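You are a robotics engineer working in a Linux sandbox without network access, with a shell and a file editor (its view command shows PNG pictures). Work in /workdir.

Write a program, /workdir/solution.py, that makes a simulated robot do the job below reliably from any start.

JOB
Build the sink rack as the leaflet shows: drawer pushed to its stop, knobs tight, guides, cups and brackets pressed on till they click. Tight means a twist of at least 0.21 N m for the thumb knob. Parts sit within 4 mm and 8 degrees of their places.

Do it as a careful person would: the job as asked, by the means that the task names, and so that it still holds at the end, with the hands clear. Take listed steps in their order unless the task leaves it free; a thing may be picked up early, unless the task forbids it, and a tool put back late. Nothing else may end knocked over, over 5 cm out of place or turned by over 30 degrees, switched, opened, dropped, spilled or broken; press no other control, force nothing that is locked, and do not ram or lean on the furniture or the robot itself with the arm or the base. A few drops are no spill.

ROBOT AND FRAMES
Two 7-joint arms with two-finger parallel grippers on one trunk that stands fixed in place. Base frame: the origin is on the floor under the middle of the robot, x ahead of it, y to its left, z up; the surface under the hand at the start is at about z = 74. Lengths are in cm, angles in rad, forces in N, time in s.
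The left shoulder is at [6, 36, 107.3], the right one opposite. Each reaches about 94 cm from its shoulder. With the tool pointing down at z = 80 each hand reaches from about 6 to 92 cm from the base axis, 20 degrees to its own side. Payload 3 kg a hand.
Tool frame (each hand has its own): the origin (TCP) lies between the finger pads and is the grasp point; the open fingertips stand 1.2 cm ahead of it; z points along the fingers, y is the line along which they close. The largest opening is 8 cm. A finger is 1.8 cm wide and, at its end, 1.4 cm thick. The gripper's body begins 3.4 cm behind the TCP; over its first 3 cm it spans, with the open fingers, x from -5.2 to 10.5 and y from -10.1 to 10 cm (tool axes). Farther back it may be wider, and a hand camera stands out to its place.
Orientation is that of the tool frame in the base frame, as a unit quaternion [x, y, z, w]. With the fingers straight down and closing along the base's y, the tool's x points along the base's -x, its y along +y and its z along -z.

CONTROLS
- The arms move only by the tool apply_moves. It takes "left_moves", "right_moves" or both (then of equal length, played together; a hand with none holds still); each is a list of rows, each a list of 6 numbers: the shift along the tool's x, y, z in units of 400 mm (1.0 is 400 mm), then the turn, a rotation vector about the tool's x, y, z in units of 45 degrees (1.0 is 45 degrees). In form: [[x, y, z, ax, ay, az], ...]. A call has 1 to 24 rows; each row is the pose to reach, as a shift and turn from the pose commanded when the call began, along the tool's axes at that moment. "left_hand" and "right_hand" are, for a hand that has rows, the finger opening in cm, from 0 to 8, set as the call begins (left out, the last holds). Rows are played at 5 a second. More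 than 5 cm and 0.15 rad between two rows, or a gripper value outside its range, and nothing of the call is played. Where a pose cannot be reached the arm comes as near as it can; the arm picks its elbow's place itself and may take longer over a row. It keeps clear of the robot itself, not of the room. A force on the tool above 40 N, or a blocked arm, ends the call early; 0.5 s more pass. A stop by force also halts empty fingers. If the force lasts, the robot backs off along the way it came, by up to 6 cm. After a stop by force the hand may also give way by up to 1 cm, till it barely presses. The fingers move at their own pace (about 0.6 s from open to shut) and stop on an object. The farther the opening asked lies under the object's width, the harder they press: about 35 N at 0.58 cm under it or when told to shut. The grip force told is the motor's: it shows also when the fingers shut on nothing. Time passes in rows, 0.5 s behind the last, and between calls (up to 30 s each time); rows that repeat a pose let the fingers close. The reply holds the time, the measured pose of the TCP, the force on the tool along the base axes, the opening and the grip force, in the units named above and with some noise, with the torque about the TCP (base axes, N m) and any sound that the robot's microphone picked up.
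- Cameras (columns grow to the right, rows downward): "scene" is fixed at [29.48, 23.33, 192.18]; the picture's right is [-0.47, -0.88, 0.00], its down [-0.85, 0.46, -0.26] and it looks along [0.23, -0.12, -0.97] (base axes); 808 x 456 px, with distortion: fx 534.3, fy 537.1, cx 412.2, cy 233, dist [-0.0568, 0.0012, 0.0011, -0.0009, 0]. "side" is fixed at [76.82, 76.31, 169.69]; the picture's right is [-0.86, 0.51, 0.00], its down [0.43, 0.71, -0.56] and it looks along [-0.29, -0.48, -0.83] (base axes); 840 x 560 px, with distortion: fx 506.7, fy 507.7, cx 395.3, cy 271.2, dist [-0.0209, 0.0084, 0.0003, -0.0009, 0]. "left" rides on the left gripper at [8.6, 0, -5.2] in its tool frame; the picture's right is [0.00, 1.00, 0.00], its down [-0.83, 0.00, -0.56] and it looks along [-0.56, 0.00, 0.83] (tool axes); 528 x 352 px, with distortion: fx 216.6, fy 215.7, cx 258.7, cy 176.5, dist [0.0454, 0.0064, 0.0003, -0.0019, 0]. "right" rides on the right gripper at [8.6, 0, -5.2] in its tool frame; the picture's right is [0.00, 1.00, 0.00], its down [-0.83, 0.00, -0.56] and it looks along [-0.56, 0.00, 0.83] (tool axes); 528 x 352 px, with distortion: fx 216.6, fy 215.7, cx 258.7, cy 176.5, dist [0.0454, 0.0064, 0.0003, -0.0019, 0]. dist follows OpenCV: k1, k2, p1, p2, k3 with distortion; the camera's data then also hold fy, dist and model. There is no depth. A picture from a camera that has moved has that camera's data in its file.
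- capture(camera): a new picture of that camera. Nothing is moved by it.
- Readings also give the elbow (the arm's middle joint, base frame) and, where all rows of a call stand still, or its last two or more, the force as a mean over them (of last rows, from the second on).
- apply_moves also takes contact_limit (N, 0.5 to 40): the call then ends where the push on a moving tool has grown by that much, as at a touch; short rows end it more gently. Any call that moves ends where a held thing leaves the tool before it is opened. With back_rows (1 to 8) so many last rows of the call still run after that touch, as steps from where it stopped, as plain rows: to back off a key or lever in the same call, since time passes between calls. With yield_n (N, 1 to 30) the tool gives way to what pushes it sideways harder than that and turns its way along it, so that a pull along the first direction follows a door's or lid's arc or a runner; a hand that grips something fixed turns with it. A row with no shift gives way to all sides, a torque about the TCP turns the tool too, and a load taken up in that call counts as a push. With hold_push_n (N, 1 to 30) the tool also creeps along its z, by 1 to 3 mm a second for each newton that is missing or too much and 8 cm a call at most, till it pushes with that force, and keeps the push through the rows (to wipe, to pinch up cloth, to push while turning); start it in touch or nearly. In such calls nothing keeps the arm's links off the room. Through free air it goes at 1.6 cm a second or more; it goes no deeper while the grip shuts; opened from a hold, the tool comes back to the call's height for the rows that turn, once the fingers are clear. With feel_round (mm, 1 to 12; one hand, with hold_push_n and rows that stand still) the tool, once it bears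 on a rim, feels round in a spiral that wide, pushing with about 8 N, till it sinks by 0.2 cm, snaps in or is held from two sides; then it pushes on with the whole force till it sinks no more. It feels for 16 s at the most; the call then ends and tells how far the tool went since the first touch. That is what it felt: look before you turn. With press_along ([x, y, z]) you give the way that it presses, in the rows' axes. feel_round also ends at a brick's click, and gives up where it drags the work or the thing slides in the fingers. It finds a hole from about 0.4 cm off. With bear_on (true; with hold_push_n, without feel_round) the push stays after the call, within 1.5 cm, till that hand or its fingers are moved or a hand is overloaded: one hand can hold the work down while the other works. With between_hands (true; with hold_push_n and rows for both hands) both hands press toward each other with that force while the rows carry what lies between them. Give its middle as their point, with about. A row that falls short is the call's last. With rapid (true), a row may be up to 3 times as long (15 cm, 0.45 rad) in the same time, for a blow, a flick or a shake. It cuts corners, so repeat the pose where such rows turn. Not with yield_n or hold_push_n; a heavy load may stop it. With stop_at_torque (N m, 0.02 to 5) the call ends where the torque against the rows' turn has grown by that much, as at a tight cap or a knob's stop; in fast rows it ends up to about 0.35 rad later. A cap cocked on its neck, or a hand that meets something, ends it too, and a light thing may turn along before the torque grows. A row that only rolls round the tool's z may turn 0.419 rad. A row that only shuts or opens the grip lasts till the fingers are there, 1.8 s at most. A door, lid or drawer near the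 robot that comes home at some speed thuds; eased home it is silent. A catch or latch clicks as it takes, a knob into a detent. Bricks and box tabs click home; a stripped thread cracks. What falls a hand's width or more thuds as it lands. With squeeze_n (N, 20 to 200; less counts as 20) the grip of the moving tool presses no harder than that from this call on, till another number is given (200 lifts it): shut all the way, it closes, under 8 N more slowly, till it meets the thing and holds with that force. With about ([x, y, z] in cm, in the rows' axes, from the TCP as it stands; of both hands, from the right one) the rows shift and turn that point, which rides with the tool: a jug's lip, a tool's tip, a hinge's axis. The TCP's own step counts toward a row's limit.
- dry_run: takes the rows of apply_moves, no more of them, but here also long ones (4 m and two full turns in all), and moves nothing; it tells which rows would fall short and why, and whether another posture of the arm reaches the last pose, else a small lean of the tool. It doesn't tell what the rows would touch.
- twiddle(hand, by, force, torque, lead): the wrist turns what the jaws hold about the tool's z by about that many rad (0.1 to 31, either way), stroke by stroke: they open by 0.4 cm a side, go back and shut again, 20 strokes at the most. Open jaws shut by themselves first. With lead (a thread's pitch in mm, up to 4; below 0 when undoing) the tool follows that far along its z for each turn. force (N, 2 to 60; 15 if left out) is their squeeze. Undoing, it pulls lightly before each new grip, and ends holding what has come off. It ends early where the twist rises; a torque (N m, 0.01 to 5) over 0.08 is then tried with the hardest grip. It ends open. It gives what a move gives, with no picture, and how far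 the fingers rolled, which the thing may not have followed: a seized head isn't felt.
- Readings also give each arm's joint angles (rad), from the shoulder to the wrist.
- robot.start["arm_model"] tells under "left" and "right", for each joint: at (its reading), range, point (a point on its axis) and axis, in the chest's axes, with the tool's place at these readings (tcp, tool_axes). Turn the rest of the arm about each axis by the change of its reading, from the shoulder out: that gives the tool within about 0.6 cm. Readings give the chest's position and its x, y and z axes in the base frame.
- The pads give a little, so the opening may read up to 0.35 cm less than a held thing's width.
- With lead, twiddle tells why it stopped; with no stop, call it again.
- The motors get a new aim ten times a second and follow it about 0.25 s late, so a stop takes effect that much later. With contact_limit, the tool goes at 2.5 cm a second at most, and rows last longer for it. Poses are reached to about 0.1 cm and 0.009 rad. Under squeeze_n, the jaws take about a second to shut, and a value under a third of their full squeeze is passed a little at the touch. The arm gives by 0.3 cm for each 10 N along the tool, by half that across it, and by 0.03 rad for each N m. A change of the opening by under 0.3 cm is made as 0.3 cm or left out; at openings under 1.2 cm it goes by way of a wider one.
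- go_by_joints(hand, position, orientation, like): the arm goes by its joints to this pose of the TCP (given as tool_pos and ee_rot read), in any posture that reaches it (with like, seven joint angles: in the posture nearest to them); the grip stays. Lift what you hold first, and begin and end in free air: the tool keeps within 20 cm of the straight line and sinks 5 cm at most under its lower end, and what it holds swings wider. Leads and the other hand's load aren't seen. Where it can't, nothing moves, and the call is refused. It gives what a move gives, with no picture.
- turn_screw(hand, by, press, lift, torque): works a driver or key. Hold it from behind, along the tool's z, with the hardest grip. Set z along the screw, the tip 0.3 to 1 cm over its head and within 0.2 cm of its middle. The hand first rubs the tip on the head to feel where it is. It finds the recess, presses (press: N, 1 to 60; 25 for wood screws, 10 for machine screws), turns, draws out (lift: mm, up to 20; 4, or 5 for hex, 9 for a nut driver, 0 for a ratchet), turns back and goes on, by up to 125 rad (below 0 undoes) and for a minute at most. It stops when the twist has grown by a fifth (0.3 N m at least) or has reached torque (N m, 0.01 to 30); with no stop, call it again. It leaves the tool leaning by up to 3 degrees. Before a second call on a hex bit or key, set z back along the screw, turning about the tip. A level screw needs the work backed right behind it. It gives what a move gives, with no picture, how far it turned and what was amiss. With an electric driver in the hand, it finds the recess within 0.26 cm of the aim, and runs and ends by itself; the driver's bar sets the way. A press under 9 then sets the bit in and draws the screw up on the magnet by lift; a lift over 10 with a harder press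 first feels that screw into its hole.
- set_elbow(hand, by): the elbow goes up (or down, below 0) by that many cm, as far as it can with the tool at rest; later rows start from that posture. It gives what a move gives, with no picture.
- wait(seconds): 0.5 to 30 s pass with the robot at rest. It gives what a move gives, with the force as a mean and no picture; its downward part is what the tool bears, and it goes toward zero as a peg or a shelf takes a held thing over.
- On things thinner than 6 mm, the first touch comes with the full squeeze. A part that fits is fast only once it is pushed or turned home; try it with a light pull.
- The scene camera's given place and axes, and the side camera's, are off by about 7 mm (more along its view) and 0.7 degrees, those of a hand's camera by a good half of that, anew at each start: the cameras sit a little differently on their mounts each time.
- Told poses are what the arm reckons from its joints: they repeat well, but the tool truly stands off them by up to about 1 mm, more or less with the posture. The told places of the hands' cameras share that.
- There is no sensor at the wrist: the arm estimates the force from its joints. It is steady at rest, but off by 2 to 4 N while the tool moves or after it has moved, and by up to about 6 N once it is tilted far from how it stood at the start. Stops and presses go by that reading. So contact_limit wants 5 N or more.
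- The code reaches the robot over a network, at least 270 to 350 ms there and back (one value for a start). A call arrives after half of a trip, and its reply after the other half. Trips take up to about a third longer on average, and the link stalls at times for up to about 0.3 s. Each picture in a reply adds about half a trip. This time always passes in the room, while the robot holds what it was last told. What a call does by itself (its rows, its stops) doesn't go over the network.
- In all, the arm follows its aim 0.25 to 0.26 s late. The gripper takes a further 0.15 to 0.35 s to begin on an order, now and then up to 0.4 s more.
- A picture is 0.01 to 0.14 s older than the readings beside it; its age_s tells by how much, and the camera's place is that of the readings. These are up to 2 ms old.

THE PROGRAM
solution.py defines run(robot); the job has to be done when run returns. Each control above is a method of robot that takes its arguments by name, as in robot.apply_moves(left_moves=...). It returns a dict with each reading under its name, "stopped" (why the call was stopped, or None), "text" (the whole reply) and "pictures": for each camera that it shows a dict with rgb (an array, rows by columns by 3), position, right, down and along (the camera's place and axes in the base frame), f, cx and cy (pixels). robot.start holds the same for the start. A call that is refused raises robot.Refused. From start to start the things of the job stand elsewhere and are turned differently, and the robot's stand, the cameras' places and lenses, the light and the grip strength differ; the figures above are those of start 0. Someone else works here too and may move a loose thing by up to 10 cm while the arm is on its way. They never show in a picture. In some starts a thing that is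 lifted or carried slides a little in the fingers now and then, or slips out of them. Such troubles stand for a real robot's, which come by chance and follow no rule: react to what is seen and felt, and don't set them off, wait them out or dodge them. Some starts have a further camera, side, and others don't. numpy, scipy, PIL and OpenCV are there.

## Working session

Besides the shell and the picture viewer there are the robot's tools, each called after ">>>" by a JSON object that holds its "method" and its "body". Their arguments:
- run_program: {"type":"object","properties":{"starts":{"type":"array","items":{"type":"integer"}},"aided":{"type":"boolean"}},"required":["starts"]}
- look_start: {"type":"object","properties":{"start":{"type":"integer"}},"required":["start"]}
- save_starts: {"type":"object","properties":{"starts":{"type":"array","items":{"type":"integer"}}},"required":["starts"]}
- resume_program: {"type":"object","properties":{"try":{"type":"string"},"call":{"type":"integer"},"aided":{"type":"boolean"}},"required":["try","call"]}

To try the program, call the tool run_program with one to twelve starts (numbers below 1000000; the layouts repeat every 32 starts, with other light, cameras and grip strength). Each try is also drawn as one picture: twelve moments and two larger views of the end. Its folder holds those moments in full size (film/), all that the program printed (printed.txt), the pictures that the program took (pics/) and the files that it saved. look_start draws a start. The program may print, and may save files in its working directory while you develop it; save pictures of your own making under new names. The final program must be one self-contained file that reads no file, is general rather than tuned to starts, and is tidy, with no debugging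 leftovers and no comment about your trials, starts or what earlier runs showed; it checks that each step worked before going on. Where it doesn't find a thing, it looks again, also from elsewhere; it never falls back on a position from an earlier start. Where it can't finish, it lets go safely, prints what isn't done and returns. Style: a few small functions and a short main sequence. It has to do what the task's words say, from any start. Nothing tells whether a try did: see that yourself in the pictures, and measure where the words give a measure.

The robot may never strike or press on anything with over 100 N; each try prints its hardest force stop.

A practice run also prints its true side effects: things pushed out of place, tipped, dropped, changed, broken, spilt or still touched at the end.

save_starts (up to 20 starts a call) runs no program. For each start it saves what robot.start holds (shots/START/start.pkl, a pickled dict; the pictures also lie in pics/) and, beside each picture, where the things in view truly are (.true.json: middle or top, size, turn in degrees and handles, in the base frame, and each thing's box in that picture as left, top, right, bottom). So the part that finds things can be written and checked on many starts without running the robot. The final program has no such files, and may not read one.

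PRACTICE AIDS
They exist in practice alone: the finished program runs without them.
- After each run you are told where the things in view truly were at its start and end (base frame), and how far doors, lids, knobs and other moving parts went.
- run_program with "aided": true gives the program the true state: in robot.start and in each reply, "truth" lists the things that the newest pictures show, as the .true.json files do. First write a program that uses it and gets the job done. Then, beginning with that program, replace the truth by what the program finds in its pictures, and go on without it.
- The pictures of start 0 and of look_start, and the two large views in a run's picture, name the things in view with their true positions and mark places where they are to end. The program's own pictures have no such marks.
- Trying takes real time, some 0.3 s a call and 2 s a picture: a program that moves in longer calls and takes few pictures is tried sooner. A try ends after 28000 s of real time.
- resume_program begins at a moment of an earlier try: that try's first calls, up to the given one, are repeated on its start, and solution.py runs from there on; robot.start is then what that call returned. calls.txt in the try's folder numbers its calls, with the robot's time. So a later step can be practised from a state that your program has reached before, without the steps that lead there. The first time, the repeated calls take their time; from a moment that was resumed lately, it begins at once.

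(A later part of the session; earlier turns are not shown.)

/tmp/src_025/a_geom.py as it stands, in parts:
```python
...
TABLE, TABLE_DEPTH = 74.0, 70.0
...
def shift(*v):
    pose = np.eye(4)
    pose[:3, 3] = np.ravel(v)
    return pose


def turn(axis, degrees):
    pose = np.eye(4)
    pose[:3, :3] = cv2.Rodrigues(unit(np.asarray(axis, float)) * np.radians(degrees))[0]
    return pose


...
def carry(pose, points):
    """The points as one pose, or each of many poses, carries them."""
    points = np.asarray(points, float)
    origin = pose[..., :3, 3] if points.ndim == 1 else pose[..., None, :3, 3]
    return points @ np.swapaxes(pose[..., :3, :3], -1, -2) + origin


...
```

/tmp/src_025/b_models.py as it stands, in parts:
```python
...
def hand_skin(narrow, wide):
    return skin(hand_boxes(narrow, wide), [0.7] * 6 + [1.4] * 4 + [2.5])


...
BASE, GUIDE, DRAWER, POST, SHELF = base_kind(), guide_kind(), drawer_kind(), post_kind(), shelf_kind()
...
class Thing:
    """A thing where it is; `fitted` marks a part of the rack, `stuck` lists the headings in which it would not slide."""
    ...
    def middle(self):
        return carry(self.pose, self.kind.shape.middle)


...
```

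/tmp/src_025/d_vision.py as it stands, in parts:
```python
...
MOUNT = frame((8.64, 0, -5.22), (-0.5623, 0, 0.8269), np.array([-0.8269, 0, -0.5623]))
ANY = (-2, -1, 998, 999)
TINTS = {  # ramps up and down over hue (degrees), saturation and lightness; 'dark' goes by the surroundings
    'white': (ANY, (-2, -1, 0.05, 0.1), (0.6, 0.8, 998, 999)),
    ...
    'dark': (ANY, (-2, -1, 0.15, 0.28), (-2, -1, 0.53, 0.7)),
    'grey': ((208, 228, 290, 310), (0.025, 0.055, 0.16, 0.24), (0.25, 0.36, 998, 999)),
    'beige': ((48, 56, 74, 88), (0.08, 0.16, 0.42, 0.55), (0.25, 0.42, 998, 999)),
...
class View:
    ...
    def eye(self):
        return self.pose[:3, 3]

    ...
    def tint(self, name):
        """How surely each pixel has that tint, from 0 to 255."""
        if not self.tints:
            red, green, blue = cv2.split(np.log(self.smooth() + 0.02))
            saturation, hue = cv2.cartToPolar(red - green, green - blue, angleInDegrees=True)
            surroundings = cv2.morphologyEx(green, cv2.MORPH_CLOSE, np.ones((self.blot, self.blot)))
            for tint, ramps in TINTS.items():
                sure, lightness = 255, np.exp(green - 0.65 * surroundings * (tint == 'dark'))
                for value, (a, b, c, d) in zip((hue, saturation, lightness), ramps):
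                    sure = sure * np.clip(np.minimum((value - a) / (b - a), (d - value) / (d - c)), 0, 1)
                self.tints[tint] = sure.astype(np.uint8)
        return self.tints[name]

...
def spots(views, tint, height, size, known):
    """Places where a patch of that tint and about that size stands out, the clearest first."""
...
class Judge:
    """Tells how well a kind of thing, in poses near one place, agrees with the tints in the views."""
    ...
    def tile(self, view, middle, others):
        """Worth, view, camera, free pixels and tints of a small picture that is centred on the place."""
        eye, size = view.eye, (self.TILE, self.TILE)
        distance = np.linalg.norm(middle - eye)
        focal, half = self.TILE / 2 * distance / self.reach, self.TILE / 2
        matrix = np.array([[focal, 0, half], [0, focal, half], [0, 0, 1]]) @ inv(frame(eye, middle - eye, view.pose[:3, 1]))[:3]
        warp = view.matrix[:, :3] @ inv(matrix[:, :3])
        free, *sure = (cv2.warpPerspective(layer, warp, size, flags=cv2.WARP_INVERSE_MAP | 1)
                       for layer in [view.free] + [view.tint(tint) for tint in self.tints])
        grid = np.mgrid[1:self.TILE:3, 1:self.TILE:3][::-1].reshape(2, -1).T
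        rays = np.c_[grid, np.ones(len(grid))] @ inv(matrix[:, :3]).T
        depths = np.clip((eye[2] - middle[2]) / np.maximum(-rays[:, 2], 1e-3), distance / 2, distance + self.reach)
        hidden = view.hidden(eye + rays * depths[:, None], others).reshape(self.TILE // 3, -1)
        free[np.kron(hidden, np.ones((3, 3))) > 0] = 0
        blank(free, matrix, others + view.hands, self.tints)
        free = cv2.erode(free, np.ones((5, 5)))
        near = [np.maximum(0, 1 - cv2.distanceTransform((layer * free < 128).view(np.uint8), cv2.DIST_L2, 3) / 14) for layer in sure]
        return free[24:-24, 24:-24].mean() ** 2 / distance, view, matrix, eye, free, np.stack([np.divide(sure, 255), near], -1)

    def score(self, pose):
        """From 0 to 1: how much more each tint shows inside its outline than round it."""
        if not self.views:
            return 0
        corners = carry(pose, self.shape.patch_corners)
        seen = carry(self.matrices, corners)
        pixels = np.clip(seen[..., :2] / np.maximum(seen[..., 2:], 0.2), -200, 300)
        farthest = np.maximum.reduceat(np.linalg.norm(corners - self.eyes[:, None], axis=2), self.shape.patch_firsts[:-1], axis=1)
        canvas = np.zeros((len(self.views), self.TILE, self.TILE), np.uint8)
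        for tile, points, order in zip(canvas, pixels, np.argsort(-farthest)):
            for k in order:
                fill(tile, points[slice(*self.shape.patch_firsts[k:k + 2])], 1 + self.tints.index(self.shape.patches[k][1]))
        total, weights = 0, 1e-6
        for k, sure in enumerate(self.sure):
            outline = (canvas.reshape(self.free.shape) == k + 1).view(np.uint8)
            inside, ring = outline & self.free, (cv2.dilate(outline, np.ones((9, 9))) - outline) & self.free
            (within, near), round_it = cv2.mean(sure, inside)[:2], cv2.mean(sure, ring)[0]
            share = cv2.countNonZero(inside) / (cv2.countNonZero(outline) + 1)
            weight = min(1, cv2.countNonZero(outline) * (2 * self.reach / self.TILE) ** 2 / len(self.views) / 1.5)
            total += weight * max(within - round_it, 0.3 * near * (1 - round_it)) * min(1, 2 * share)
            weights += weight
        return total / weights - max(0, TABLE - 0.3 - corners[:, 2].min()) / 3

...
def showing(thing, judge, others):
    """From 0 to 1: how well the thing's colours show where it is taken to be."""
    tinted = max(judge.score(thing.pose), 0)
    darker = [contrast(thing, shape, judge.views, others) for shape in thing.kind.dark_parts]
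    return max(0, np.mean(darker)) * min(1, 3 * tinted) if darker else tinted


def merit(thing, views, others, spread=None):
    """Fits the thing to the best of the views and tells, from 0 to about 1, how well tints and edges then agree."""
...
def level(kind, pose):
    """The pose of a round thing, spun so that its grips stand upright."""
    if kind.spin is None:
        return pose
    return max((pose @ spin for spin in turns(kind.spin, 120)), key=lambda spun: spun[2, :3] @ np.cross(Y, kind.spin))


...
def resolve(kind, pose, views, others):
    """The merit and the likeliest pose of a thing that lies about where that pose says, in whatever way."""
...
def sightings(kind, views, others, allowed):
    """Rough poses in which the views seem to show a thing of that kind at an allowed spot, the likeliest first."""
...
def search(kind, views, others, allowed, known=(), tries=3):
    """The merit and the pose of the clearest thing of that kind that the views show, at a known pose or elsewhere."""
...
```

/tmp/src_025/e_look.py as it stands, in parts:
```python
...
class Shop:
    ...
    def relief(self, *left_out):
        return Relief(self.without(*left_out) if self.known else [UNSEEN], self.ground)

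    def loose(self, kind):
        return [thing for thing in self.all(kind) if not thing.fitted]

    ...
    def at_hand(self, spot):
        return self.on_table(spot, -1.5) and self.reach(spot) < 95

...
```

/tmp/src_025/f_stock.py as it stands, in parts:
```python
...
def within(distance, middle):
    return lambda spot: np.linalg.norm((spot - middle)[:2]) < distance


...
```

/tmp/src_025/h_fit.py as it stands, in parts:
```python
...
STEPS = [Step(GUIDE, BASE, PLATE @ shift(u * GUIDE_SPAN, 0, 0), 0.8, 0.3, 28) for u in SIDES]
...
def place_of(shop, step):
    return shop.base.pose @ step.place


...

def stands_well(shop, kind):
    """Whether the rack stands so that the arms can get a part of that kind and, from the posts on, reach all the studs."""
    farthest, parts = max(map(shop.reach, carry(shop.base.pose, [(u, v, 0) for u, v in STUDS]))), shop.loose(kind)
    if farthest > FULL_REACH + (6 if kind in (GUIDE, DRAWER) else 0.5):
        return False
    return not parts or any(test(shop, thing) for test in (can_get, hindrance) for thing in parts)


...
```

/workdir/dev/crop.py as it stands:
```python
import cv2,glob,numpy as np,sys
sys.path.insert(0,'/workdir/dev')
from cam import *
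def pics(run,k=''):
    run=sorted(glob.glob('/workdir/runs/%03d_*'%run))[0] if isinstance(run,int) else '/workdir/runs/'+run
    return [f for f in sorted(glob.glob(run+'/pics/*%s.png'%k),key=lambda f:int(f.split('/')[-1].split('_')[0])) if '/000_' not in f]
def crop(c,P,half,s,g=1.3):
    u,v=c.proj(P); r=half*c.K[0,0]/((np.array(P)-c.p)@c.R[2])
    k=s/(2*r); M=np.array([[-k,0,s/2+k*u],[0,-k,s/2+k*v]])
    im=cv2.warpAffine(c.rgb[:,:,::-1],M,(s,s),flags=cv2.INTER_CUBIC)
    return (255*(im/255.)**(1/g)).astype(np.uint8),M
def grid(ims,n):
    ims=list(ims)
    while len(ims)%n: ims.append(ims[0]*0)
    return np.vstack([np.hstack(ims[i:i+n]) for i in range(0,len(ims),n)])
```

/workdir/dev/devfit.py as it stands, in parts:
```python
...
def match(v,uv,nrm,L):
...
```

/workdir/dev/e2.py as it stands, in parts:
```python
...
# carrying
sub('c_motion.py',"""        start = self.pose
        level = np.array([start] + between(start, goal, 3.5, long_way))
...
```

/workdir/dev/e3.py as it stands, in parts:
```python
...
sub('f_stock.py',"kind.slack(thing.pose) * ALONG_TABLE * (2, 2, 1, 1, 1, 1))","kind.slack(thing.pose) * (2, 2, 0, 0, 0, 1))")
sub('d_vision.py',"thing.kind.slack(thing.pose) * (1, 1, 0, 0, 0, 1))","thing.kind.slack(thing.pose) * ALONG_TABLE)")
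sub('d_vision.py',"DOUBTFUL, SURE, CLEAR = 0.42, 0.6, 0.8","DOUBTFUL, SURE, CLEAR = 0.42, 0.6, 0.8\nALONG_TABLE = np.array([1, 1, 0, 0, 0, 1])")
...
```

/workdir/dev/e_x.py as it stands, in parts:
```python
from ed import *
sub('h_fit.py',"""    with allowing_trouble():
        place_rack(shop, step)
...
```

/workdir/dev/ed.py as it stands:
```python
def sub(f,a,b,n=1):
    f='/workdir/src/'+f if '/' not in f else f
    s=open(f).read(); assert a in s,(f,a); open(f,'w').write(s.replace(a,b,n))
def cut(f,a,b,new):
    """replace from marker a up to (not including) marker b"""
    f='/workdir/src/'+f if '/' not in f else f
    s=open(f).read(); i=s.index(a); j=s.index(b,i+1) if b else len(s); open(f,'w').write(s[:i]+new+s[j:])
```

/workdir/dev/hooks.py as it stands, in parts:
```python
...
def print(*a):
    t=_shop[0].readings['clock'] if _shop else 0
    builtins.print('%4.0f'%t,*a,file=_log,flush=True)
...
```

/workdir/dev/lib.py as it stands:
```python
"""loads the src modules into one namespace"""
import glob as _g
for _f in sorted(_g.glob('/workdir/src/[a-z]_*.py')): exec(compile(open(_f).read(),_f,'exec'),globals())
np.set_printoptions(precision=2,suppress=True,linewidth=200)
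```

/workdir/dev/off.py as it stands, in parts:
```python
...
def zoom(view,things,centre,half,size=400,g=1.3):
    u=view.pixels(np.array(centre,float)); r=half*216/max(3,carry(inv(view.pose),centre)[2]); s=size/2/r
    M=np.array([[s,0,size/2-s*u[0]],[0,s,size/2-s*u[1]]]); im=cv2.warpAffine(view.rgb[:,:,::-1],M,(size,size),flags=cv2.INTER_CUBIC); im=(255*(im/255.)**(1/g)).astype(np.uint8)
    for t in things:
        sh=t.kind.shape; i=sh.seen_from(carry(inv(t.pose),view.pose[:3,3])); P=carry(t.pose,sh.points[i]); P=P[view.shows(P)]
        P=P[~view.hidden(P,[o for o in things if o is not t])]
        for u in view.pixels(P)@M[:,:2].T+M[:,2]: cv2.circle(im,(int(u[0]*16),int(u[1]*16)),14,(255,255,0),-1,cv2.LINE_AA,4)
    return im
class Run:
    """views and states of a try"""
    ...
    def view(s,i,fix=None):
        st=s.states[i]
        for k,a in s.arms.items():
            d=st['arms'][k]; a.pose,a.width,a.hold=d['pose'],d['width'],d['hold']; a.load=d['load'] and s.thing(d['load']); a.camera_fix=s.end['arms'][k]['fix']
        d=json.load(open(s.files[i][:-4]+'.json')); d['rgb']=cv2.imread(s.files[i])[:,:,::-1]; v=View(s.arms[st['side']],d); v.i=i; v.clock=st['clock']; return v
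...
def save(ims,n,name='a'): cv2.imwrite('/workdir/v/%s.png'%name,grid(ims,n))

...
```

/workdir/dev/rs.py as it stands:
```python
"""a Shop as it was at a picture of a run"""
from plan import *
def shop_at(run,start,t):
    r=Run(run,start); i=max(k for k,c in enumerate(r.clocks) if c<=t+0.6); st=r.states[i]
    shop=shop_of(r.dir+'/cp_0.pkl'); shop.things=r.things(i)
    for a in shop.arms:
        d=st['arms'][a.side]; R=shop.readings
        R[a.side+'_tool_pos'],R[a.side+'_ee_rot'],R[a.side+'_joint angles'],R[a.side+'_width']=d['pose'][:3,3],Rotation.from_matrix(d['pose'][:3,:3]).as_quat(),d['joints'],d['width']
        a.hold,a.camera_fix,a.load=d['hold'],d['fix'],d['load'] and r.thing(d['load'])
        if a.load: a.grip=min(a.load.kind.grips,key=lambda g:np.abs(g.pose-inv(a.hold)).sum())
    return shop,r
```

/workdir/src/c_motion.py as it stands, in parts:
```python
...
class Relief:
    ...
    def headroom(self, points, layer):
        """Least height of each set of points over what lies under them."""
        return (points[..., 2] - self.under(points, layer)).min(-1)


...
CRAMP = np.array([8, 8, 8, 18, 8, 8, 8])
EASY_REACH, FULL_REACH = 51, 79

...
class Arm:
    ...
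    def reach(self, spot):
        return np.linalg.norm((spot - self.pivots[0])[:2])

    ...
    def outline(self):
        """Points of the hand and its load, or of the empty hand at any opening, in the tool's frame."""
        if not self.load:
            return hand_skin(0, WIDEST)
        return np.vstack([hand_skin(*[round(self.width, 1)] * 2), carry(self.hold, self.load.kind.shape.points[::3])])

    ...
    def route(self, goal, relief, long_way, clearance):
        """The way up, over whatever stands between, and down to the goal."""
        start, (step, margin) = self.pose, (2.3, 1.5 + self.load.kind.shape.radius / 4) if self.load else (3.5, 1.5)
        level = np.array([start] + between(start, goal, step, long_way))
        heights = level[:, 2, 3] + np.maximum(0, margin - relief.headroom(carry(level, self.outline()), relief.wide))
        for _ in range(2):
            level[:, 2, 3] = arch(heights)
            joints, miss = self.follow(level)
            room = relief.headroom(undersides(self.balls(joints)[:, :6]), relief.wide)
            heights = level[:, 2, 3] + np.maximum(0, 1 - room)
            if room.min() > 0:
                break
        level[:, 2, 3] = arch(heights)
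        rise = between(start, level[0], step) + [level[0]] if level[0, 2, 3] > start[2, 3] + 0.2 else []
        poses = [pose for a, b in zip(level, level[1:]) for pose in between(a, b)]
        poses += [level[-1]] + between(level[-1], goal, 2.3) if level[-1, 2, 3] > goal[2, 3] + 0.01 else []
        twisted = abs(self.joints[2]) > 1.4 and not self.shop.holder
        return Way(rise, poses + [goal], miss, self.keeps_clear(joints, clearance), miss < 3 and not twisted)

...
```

```bash
cd /workdir/dev; cat > t_low.py <<'E'
from off import *
import re
lo=[];eye=[]
for s in (52,53,55,78,79):
    r=Run(25,s); ts=[float(l.split()[0]) for l in open(r.dir+'/log.txt') if re.match(r'\s*\d+ inspect',l)]
    for st in r.states:
        if any(0<=t-st['clock']+0.6<5 for t in ts):
            p=st['arms'][st['side']]['pose']; lo.append(carry(p,hand_skin(8,8))[:,2].min()); eye.append((p@MOUNT)[2,3])
print(np.percentile(lo,[0,5,10,25,50,75,90]),np.percentile(eye,[0,5,10,25,50,75,90]))
E
python t_low.py; cd ../runs; cat 02[345]_*/log.txt | grep -E "^ *[0-9]+ +held" | python3 -c "
import sys,re,numpy as np
m=[(int(l.split()[3]),float(l.split()[4]),max(map(float,re.search(r'\[(.*?)\]',l).group(1).split()))) for l in sys.stdin]
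m=np.array(m)
for n in (1,2,3):
  x=m[m[:,0]==n,2]; print(n,len(x),np.percentile(x,[0,1,2,5,10,25,50]).round(2))
"; grep -E "^ *[0-9]+ +held" 02[345]_*/log.txt | python3 -c "
import sys,re
for l in sys.stdin:
  v=max(map(float,re.search(r'\[(.*?)\]',l).group(1).split()))
  if v<0.27: print(re.sub(' +',' ',l)[:130].strip().replace('/log.txt',''))
" | head -70
```

```text
[78.48 79.12 79.22 79.41 81.04 85.28 90.  ] [83.17 83.7  83.81 85.54 86.19 91.26 96.2 ]
1 1133 [0.   0.   0.   0.   0.34 0.47 0.55]
2 1114 [0.   0.22 0.25 0.31 0.35 0.43 0.51]
3 2 [0.4 0.4 0.4 0.4 0.4 0.4 0.4]
023_start33:2320 held right 1 1.05 [0. 0.] [-0.09 -0. -0.02 0.89 0.9 0.12]
023_start33:2466 held right 1 0.99 [0. 0.] [-0.11 0.02 0.01 0.06 -0.68 -0.14]
023_start33:2838 held right 1 0.88 [0. 0.] [-0.05 -0.01 -0.04 0.97 -0.85 1.51]
023_start35:1436 held right 2 1.49 [0.24 0.17] [-0.07 0. -0.11 0.03 -2.47 0.05]
023_start35:2262 held right 1 1.08 [0. 0.] [-0.06 0.01 -0.02 0.08 0.27 0.07]
023_start35:2404 held right 1 1.08 [0. 0.] [ 0.03 -0. 0.01 0.21 -0.54 0.12]
023_start36: 672 held left 1 1.54 [0.24 0.16] [-0.06 0.01 0.05 -0.04 0.04 0.03]
023_start37:2216 held right 2 2.65 [0.14 0.2 ] [ 0.22 -0.01 0.21 0.32 2.49 -0.01]
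023_start37:2254 held right 2 2.62 [0.07 0.23] [ 0.02 0.03 0.04 -0.8 -0.5 0.07]
023_start38:1997 held right 1 1.51 [0.11 0.12] [-0.02 -0.01 -0.05 0.07 -1.42 -0.04]
023_start38:2750 held right 1 1.03 [0. 0.] [-0.12 0. -0.03 0.25 -0.24 -0.18]
023_start38:3046 held right 1 1.05 [0. 0.] [-0.06 0. -0.02 0.19 -0.34 -0.05]
023_start39: 367 held right 2 0.95 [0.22 0.12] [-0.03 -0.01 -0.07 -0.01 -0.62 -0.18]
023_start39: 951 held left 1 1.53 [0. 0.] [-0.06 0. -0.02 -0.03 0.2 -0.15]
023_start39:2025 held left 1 1.5 [0. 0.] [-0.06 -0. -0. 0.03 1.51 0.03]
023_start39:2293 held right 1 1.09 [0. 0.] [ 0. -0.01 -0.02 0.92 -0.31 0.17]
023_start40: 936 held right 1 1.45 [0. 0.] [-0.03 0. -0.05 0.02 -0.35 0.02]
023_start40:2065 held right 1 1.06 [0. 0.] [-0.05 0.03 -0.03 1.07 -0.24 -0.3 ]
023_start40:2207 held left 1 1.06 [0. 0.] [-0.02 -0.01 0.01 0.78 0.31 0.02]
023_start41: 473 held left 2 0.93 [0.23 0.2 ] [ 0.02 0.01 0.02 -0.14 1.41 0.11]
023_start41:1046 held right 1 1.47 [0. 0.] [ 0.03 0.01 0.02 -0.09 -1.7 -0.07]
023_start41:1321 held left 2 1.5 [0.22 0.14] [ 0.07 -0.01 -0.08 0.12 -0.84 0.18]
023_start41:1564 held left 1 1.5 [0. 0.] [ 0.11 -0. 0.05 0. -2.4 -0.03]
023_start41:2275 held left 1 1.05 [0. 0.] [-0.04 0.01 0.04 0.32 -0.11 0.1 ]
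023_start41:2437 held left 1 1.05 [0. 0.] [-0.02 0.01 0.02 0.69 -0.23 -0.1 ]
023_start43:2620 held right 1 1.06 [0. 0.] [-0.12 0.03 -0.01 -0.15 0.54 -0.46]
023_start43:2759 held right 1 1.06 [0. 0.] [-0.06 0.02 0.01 0.34 0.37 -0.6 ]
023_start44:1760 held right 2 0.38 [0.26 0.12] [ 0.09 -0.04 -0.06 -0.42 -0.05 -0.04]
023_start44:1790 held right 2 0.38 [0.25 0.24] [-0.04 -0. -0.01 0.12 -3.33 -0. ]
023_start44:3049 held left 1 1.08 [0. 0.] [ 0. -0.02 0.04 0.64 -0.56 -0.01]
023_start59:2150 held right 1 1.08 [0. 0.] [-0.08 0.01 -0.01 0.64 0.21 -0.12]
023_start59:2294 held right 1 1.06 [0. 0.] [-0.07 0.03 -0.01 0.14 0.28 0.11]
023_start61:1547 held left 2 1.49 [0.24 0.17] [ 0.08 0.04 -0.06 -0.45 0.8 -0.4 ]
023_start61:2109 held right 1 1.05 [0. 0.] [ 0. 0.02 -0.02 0.39 -0.23 -0.1 ]
023_start61:2242 held right 1 1.07 [0. 0.] [ 0. 0. -0.01 0.25 0.16 0.28]
024_start37: 792 held left 1 1.55 [0.25 0.18] [-0.05 0.01 -0.03 0.28 -0.28 0.11]
024_start37:2104 held right 1 1.09 [0. 0.] [-0.01 -0.01 -0.02 0.58 0.4 0.45]
024_start42:2162 held right 1 1.04 [0. 0.] [-0.16 0.02 -0.06 0.19 -0.14 -0.31]
024_start45: 655 held left 1 0.92 [0. 0.] [-0.11 -0. -0.07 0.19 0.04 -0.28]
024_start45: 948 held left 1 1.56 [0.22 0.14] [-0.01 -0. 0.03 0.09 1.17 -0.04]
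024_start45:1472 held left 1 1.5 [0.22 0.22] [-0.01 0. 0.03 -0.03 2.11 -0.05]
024_start46:2159 held right 1 1.09 [0. 0.] [-0.06 0.03 -0.01 0.23 -0.34 0. ]
024_start46:2316 held left 1 1.09 [0. 0.] [-0.06 -0.02 -0.05 0.25 1.24 0.25]
024_start47:1490 held left 2 1.5 [0.22 0.17] [-0.14 0.02 0.04 -0.2 2.41 -0.1 ]
024_start47:2364 held right 1 1.05 [0. 0.] [-0.07 -0.03 0. 0.2 0.32 0.2 ]
024_start49: 810 held left 1 1.54 [0.24 0.14] [-0.05 -0. -0.08 -0.18 1.58 -0.01]
024_start49:2102 held left 1 1.07 [0. 0.] [-0.04 0. -0.02 0.1 0.4 0.14]
024_start50: 991 held left 1 1.55 [0.22 0.09] [-0.04 -0.03 0.06 -0.08 0.9 -0.06]
024_start50:2418 held left 1 1.07 [0. 0.] [-0.07 -0. -0.04 0.1 0.54 -0.03]
024_start50:2562 held right 1 1.07 [0. 0.] [-0.07 0.01 -0.03 0.33 0.3 -0.15]
024_start51:2465 held right 1 1.05 [0. 0.] [-0.04 -0.01 0.02 -0.42 -0.55 0.33]
024_start51:2597 held right 1 1.08 [0. 0.] [ 0.02 -0. 0.06 0.63 0.13 0.31]
024_start66:2309 held left 1 1.06 [0. 0.] [-0.07 0. 0.01 0.02 0.89 0.11]
024_start68:1293 held left 1 1.5 [0. 0.] [-0.03 -0.01 0.01 0.04 2.05 0.08]
024_start68:2164 held right 1 1.05 [0. 0.] [-0.02 0.01 -0.05 0.99 0.17 0.08]
024_start68:2321 held right 1 1.05 [0. 0.] [-0.12 0.02 -0.07 0.1 0.72 0.08]
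024_start70:2169 held right 1 1.08 [0. 0.] [-0.06 -0.02 0.01 0.28 -0. 0.21]
025_start102: 448 held right 1 0.93 [0. 0.] [-0.02 -0. 0.02 0.12 0. 0.14]
025_start102: 669 held left 1 0.93 [0. 0.] [-0.11 0.01 0. -0.15 1.63 -0.04]
025_start102: 894 held left 1 0.93 [0. 0.] [-0.06 0.01 -0.04 0.07 0. 0.05]
025_start102: 904 held left 2 0.93 [0.25 0.22] [-0. 0.01 -0.07 -0.1 -0.23 0.05]
025_start48:1326 held left 1 1.47 [0. 0.] [ 0.04 -0.01 0.01 0.05 0.21 0.13]
025_start48:2206 held right 1 1.06 [0. 0.] [-0.08 -0.02 0.03 -0.09 0.09 -0.03]
025_start48:2334 held right 1 1.09 [0. 0.] [-0.03 -0.02 0.07 0.67 0.51 -0.14]
025_start52:1992 held left 1 1.5 [0. 0.] [-0.08 -0.01 -0.02 0.09 1.3 0.27]
025_start52:2278 held left 1 1.06 [0. 0.] [-0.08 -0.02 0.06 -0.01 0.19 0.01]
025_start52:2646 held right 1 1.06 [0. 0.] [-0.06 0.03 0.02 -0.19 0.14 -0.25]
025_start53: 926 held left 1 1.06 [0. 0.] [-0.09 -0.01 0.02 -0.13 0.27 0.27]
025_start53:2626 held right 1 1.06 [0. 0.] [-0.09 0.01 -0.16 1.27 -0.19 -0.14]
025_start54: 661 held left 2 0.91 [0.2 0.15] [ 0.08 -0. 0.08 0.07 4.7 0.06]
```

```bash
cd /workdir/dev; cat > /tmp/p3.py <<'E'
import sys; sys.path.insert(0,'/workdir/dev')
from ed import *
sub('c_motion.py',"""        heights = level[:, 2, 3] + np.maximum(0, margin - relief.headroom(carry(level, self.outline()), relief.wide))
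""","""        room = relief.headroom(carry(level, self.outline()), np.maximum(relief.wide, LOOSE_TOP))
        heights = level[:, 2, 3] + np.maximum(0, margin - room)
""")
sub('c_motion.py','"""The way up, over whatever stands between, and down to the goal."""','"""The way up, over whatever stands between or may have been put there, and down to the goal."""')
sub('c_motion.py',"EASY_REACH, FULL_REACH = 51, 79","EASY_REACH, FULL_REACH, LOOSE_TOP = 51, 79, TABLE + 6")
cut('h_fit.py','def stands_well','    return not parts or','''def stands_well(shop, kind):
    """Whether the rack stands so that the arms can get a part of that kind and, from the posts on, reach all its places."""
    farthest, parts = max(shop.reach(place_of(shop, step)[:3, 3]) for step in STEPS), shop.loose(kind)
    if farthest > FULL_REACH + (6 if kind in (GUIDE, DRAWER) else 1 - shop.setbacks / 3):
        return False
''')
E
python /tmp/p3.py; python lg.py 25 57 840 1250 150; python sh.py 25 57 925 950 2 1.5
```

```text
 840 press 7 {}
 857 inspect cup [49.6 -3.4 76.8] 2 0.96 [3.7 0.4]
 864 inspect cup [53.3 -3.1 76.8] 2 0.99 [0.1 1.9]
 876 inspect cup [53.4 -3. 76.7] 3 0.98 [0.1 1.7]
 876 drag cup [53.3 -3.1 76.8] [-2. 0. 0.] [-0. 0. -1.]
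 880 front 0.86
 880 shift [0.01 0.16]
 887 touch [0.64 0.63] [-0.4 -1.5 3.1] ose now lies on the row's line, as far along as the tool got
 889 press 7 {}
 898 inspect cup [51.4 -3.1 76.8] 2 0.9 [1.5 0.9]
 898 drag cup [52.9 -3. 76.8] [-2. 0. 0.] [ 0. 0. -1.]
 905 front 0.93
 905 shift [0.01 0.13]
 912 touch [0.62 0.4 ] [-0.2 -2. 3. ] ose now lies on the row's line, as far along as the tool got
 915 press 7 {}
 924 inspect cup [51. -3. 76.8] 2 0.91 [1.8 0.1]
 924 pick cup [52.8 -3. 76.8] left [0. 0. 0.6] 1.1 0.7 inf 0.0 0.45 [-0.95 -0.25 -0.16]
 924 there is no way to take the cup
 947 gather guide 0.64 [ 57.7 -22.5 76.5]
 961 inspect guide [ 57.7 -22.5 76.5] 2 0.25 [ 8.1 175.4]
 971 inspect guide [ 57.7 -22.5 76.5] 2 0.36 [ 12.8 119.7]
 971 gather guide 0.76 [ 90.8 -11.2 75.6]
 989 inspect guide [ 90.8 -11.2 75.6] 2 0.24 [ 7.5 86.3]
 999 inspect guide [ 90.8 -11.2 75.6] 2 0.32 [ 8.6 122.2]
 999 gather guide 0.53 [54.9 1.2 75.3]
1019 inspect guide [54.9 1.2 75.3] 2 0.41 [ 2.8 180. ]
1030 inspect guide [54.9 1.2 75.3] 2 0.47 [10.3 83.7]
1052 inspect guide [61. -7.5 75.8] 3 0.37 [ 7.8 139.7]
1168 gather guide 0.41 [64.3 40.1 76.2]
1186 inspect guide [ 41.7 -19.1 74.4] 2 0.84 [0.1 5.1]
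1186 pick guide [ 41.7 -19.1 74.4] right [-1.1 0. 1. ] 7.6 0.7 16.5 7.4 0.45 [-0.17 0.02 -0.99]
1191 front 0.81
1191 shift [0.01 0.03]
1198 clasp right 7.6 7.5 34.1 [ 0.4 0.8 -0.2] 0.01
1200 held right 1 7.5 [0.18 0.22] [-0.01 0.01 -0.01 -0.13 -3.2 0.06]
1200 options right inf 9.0 30
1200 meeting 8 9.0 [69. -2. 94.] [[0.12, 0.98, -0.16], [0.11, -0.99, 0.04]]
1221 held right 2 7.5 [0.47 0.48] [ 0.09 -0.01 -0.12 0.19 -0.98 0.08]
1229 clasp left 2 1.95 34.1 [-1.6 0.1 1.6] -0.0
1234 held left 2 1.93 [0.52 0.52] [ 0.02 -0.01 -0.04 0.11 -0.01 0.1 ]
1238 options left inf 6.0 90
1238 meeting 8 5.0 [67. 29. 85.] [[-0.43, -0.31, -0.85], [0.87, 0.12, -0.49]]
```

View /workdir/v/a.png

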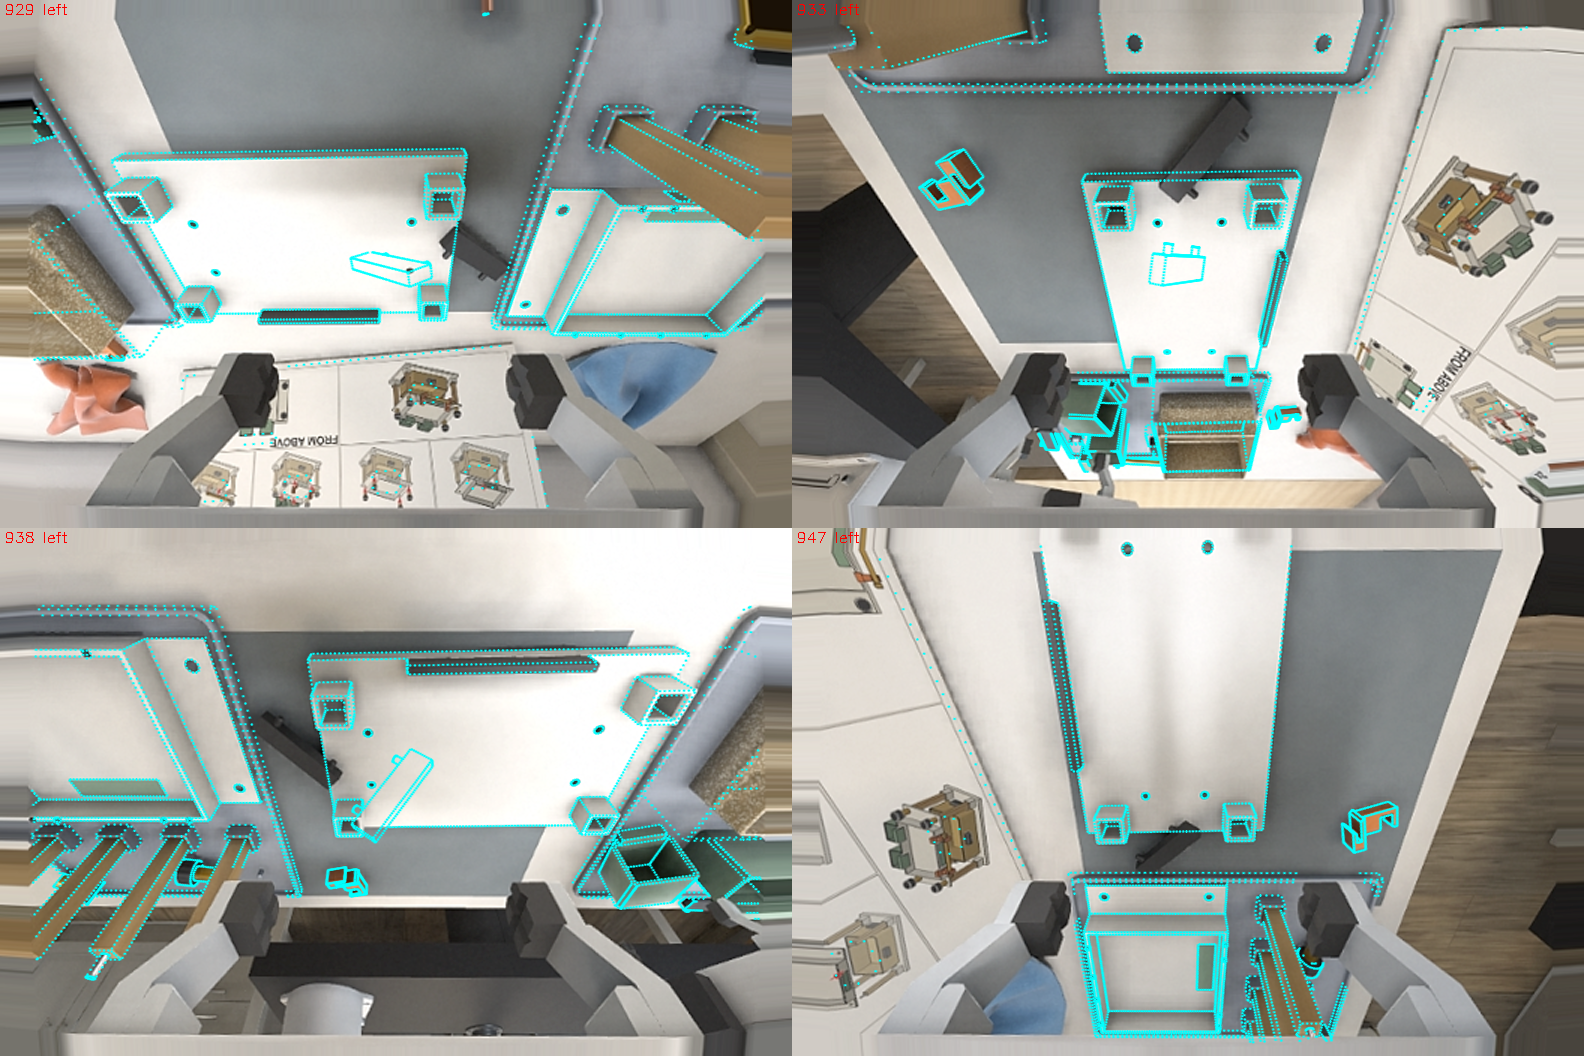

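```bash
cd /workdir/dev; cat > t57.py <<'E'
from rs import *
import lib
shop,r=shop_at(25,57,947)
views=r.at(925,948)
things=[t for t in shop.things if not (t.kind is GUIDE and t.middle[1]>0)]
print([(t.kind.name,t.middle.round(1).tolist()) for t in shop.things if t.kind is GUIDE])
ims=[]
for v in views:
    ims.append(cv2.cvtColor(v.tint('dark'),cv2.COLOR_GRAY2BGR)); print(v.blot)
save(ims,2)
sp=spots(views,'dark',75.2,3.5,things)
print([s[:2].round(1).tolist() for s in sp if shop.at_hand(s)][:25])
true=np.array([66.2,30.5,75.4])
for k in range(4):
  w,p=resolve(GUIDE,shift(true)@turn(Y,90)@shift(-GUIDE.shape.middle),views,things); print(round(w,2),carry(p,GUIDE.shape.middle),p[:3,:3].round(2).tolist())
t=Thing(GUIDE,p); j=Judge(GUIDE,t.middle,views,things); print(j.score(p),showing(t,j,things),len(j.views))
for pose in sightings(GUIDE,views,things,shop.at_hand): print(carry(pose,GUIDE.shape.middle).round(1),round(merit(Thing(GUIDE,pose),views,things),2))
save(ims+[zoom(v,[t],true,6,352) for v in views],4)
E
python t57.py
```

```text
[('guide', [41.7, -19.1, 74.4]), ('guide', [64.5, 23.3, 78.5])]
47
47
47
41
[[66.7, 31.7], [73.9, 56.1], [39.5, -8.7], [39.1, -28.3], [54.7, 0.9], [46.3, -1.1], [91.1, -11.5], [48.7, -39.9], [61.1, 56.1], [45.9, 34.5], [75.1, 39.3], [59.5, -23.5], [91.5, 31.7], [75.1, 42.5], [39.5, 24.1], [98.3, 44.9], [92.7, 20.9], [60.3, 49.3], [59.5, 28.9], [57.5, -6.3], [84.3, -10.3], [98.3, 41.3], [47.5, -17.1], [71.1, 5.3], [56.3, 59.3]]
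0.15 [66.69 32.45 74.51] [[0.0, 0.72, 0.69], [-0.0, 0.69, -0.72], [-1.0, 0.0, 0.0]]
0.26 [65.95 30.64 75.12] [[-0.13, -0.73, -0.67], [-0.02, -0.68, 0.74], [-0.99, 0.11, 0.08]]
0.26 [66.46 31.01 74.51] [[-0.0, -0.72, -0.69], [0.0, -0.69, 0.72], [-1.0, 0.0, 0.0]]
0.2 [65.39 31.55 75.2 ] [[-0.17, 0.75, 0.63], [-0.02, 0.64, -0.77], [-0.99, -0.14, -0.09]]
0.18114633433270805 0.19255601624666963 4
[47.9 -0.8 75. ] 0.67
[ 89.8 -11.4  75.3] 0.33
[72.2 56.4 75. ] 0.12
[75.4 41.9 74.8] 0.19
[54.7  0.4 75.3] 0.26
[58.7 56.  75.2] 0.25
[74.6 42.6 74.7] 0.44
[57.6 -0.9 75.8] 0.17
[ 38.7 -28.2  74.5] 0.0
[59.4 48.  75. ] 0.0Traceback (most recent call last):
  File "/workdir/dev/t57.py", line 18, in <module>
    save(ims+[zoom(v,[t],true,6,352) for v in views],4)
    ~~~~^^^^^^^^^^^^^^^^^^^^^^^^^^^^^^^^^^^^^^^^^^^^^^^
  File "/workdir/dev/off.py", line 58, in save
    def save(ims,n,name='a'): cv2.imwrite('/workdir/v/%s.png'%name,grid(ims,n))
                                                                   ~~~~^^^^^^^
  File "/workdir/dev/crop.py", line 15, in grid
    return np.vstack([np.hstack(ims[i:i+n]) for i in range(0,len(ims),n)])
           ~~~~~~~~~^^^^^^^^^^^^^^^^^^^^^^^^^^^^^^^^^^^^^^^^^^^^^^^^^^^^^^
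    return _nx.concatenate(arrs, 0, dtype=dtype, casting=casting)
           ~~~~~~~~~~~~~~~^^^^^^^^^^^^^^^^^^^^^^^^^^^^^^^^^^^^^^^
ValueError: all the input array dimensions except for the concatenation axis must match exactly, but along dimension 1, the array at index 0 has size 2112 and the array at index 1 has size 1408
```

View /workdir/v/a.png

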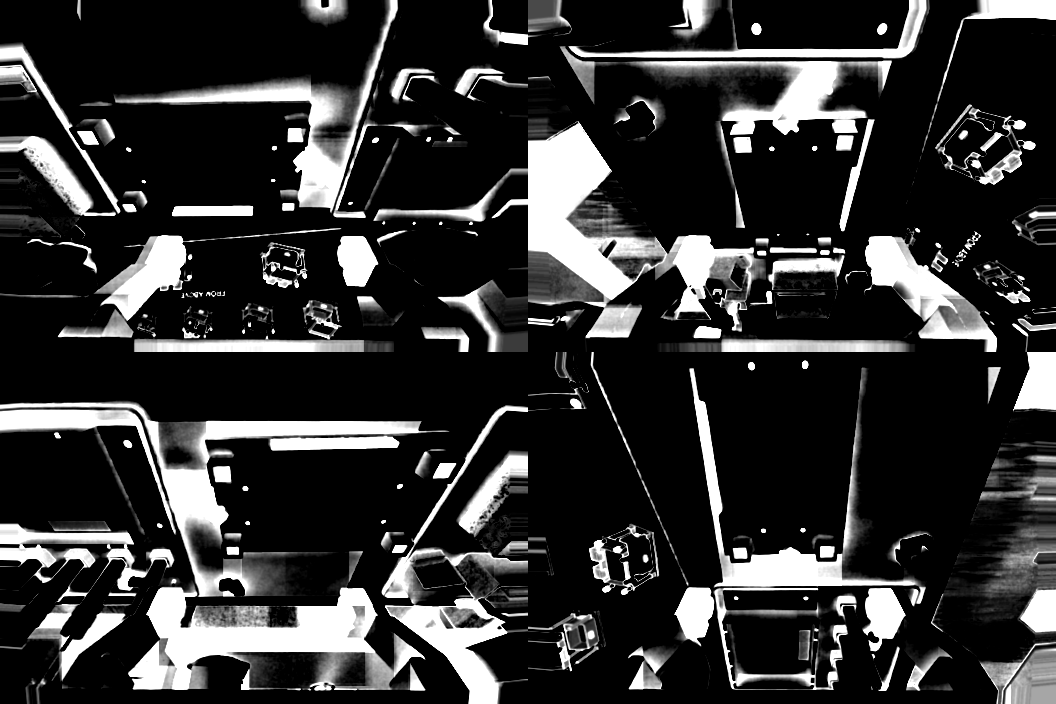

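```bash
cd /workdir/dev; cat mc.py; cat > /tmp/p4.py <<'E'
import sys; sys.path.insert(0,'/workdir/dev')
from ed import *
sub('d_vision.py',"lightness; 'dark' goes by the surroundings","lightness; 'dark' and 'black' go by the surroundings")
sub('d_vision.py',"    'grey': (","    'black': (ANY, (-2, -1, 0.15, 0.28), (-2, -1, 0.27, 0.45)),\n    'grey': (")
sub('d_vision.py',"(tint == 'dark'))","(tint in ('dark', 'black')))")
sub('d_vision.py',"""        free, *sure = (cv2.warpPerspective(layer, warp, size, flags=cv2.WARP_INVERSE_MAP | 1)
                       for layer in [view.free] + [view.tint(tint) for tint in self.tints])
""","""        free, sure, deep = (np.array([cv2.warpPerspective(layer, warp, size, flags=cv2.WARP_INVERSE_MAP | 1) for layer in layers])
                            for layers in ([view.free], map(view.tint, self.tints), (view.tint(tint.replace('dark', 'black')) for tint in self.tints)))
        free = free[0]
""")
sub('d_vision.py',"np.stack([np.divide(sure, 255), near], -1)","np.stack([sure / 255, deep / 255, near], -1)")
sub('d_vision.py',"""            (within, near), round_it = cv2.mean(sure, inside)[:2], cv2.mean(sure, ring)[0]
""","""            within, round_it = cv2.mean(sure, inside), cv2.mean(sure, ring)
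""")
sub('d_vision.py',"max(within - round_it, 0.3 * near * (1 - round_it))","max(within[0] - round_it[0], within[1] - round_it[1], 0.3 * within[2] * (1 - round_it[0]))")
E
python /tmp/p4.py; sed -i "s/v.tint('dark')/v.tint('black')/; s/^save(ims+.*/save([cv2.resize(i,(400,267)) for i in ims],4,'b'); save([zoom(v,[t],true,6,400) for v in views],4,'c'); cv2.imwrite('..\/v\/a.png',np.vstack([cv2.imread('..\/v\/b.png'),cv2.imread('..\/v\/c.png')]))/" t57.py; python t57.py
```

```text
"""how many things dropped near the rack the planner can take"""
from plan import *
from top import topview
rng=np.random.default_rng(int(sys.argv[3]) if len(sys.argv)>3 else 0)
kind=globals()[sys.argv[1].upper()]; N=int(sys.argv[2]); M=maps()
upto={GUIDE:1,POST:5,KNOB:10,BRACKET:13,CUP:15,ROD:16}[kind]
res=[]; ims=[]
for n in range(N):
    s=rng.choice(list(M)); shop=shop_of(M[s]); shop.things=[t for t in shop.things if t.kind not in COUNTS or t.kind is BASE]
    shop.things+=[Thing(st.kind,place_of(shop,st),True) for st in STEPS[:upto]]
    while 1:
        uv=rng.uniform((-18,-14),(18,14)); top=rng.random()<.15
        spot=carry(shop.base.pose,np.r_[uv,17 if top else 1.5]); fl=floor_at(shop.things,spot)
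        if top and fl<80: continue
        poses=resting(kind,[kind.rests[0] if kind is not POST and rng.random()<.6 else kind.rests[rng.integers(len(kind.rests))] if kind is not POST else kind.rests[1]],kind.shape.middle,spot,fl)
        t=Thing(kind,poses[rng.integers(len(poses))]); t.pose=level(kind,t.pose); P=carry(t.pose,kind.shape.points)
        if min(o.kind.shape.depth(carry(inv(o.pose),P)).min() for o in shop.things)>-0.03 and not (shop.all(DRAWER) and fl>74.5 and fl<80 and abs(uv[0])<8.3 and abs(uv[1])<6.5) and not (74.5<fl<80 and upto>7 and rng.random()<.8): break
    shop.things.append(t); c=ease(shop,t); how='grip' if c<np.inf else 'drag' if way_out(shop,t) else 'NO'
    if how=='NO' and upto>7:
        import lib; W=[]; lib.shift_rack=lambda s,c,w:W.append(w); lib.make_room=lambda *a:None; t0=time.process_time(); place_rack(shop,STEPS[upto])
        if W: how='shift'; print('shift',W[0].round(1),round(time.process_time()-t0))
        else: print('cpu',round(time.process_time()-t0))
    res.append(how)
    if how=='NO':
        print(s,uv.round(1),round(fl,1),'pins',np.isfinite(weigh_grips(shop.arms,t,pins(t,t.middle),shop.things)[1]).sum(),flush=True)
        ims.append(label(topview(shop,shop.base.middle,26,260),'%d'%s))
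print(kind.name,{k:res.count(k) for k in set(res)}); ims and save(ims[:15],5,'mc_'+kind.name)
[('guide', [41.7, -19.1, 74.4]), ('guide', [64.5, 23.3, 78.5])]
47
47
47
41
[[66.7, 31.7], [73.9, 56.1], [39.5, -8.7], [39.1, -28.3], [54.7, 0.9], [46.3, -1.1], [91.1, -11.5], [48.7, -39.9], [61.1, 56.1], [45.9, 34.5], [75.1, 39.3], [59.5, -23.5], [91.5, 31.7], [75.1, 42.5], [39.5, 24.1], [98.3, 44.9], [92.7, 20.9], [60.3, 49.3], [59.5, 28.9], [57.5, -6.3], [84.3, -10.3], [98.3, 41.3], [47.5, -17.1], [71.1, 5.3], [56.3, 59.3]]
0.55 [66.28 30.41 74.91] [[-0.2, -0.65, -0.74], [-0.02, -0.75, 0.66], [-0.98, 0.15, 0.14]]
0.51 [66.08 30.62 74.81] [[0.09, -0.7, -0.71], [-0.15, -0.71, 0.68], [-0.99, 0.04, -0.17]]
0.54 [66.29 30.4  74.9 ] [[-0.2, -0.65, -0.74], [-0.04, -0.75, 0.66], [-0.98, 0.16, 0.12]]
0.56 [66.29 30.4  74.97] [[-0.18, -0.64, -0.75], [-0.06, -0.75, 0.66], [-0.98, 0.16, 0.1]]
0.45071855886868945 0.6174231817086155 4
[66.1 30.7 74.7] 0.56
[40.7 -7.3 75.4] 0.45
[48.3 -1.  74.8] 0.34
[54.5  0.8 75.1] 0.4
[71.1 56.4 75.3] 0.28
[75.4 42.  74.8] 0.24
[ 91.  -11.1  75.4] 0.27
[74.8 42.4 74.6] 0.3
[58.7 56.3 75.3] 0.3
[ 38.7 -28.1  74.4] 0.0
```

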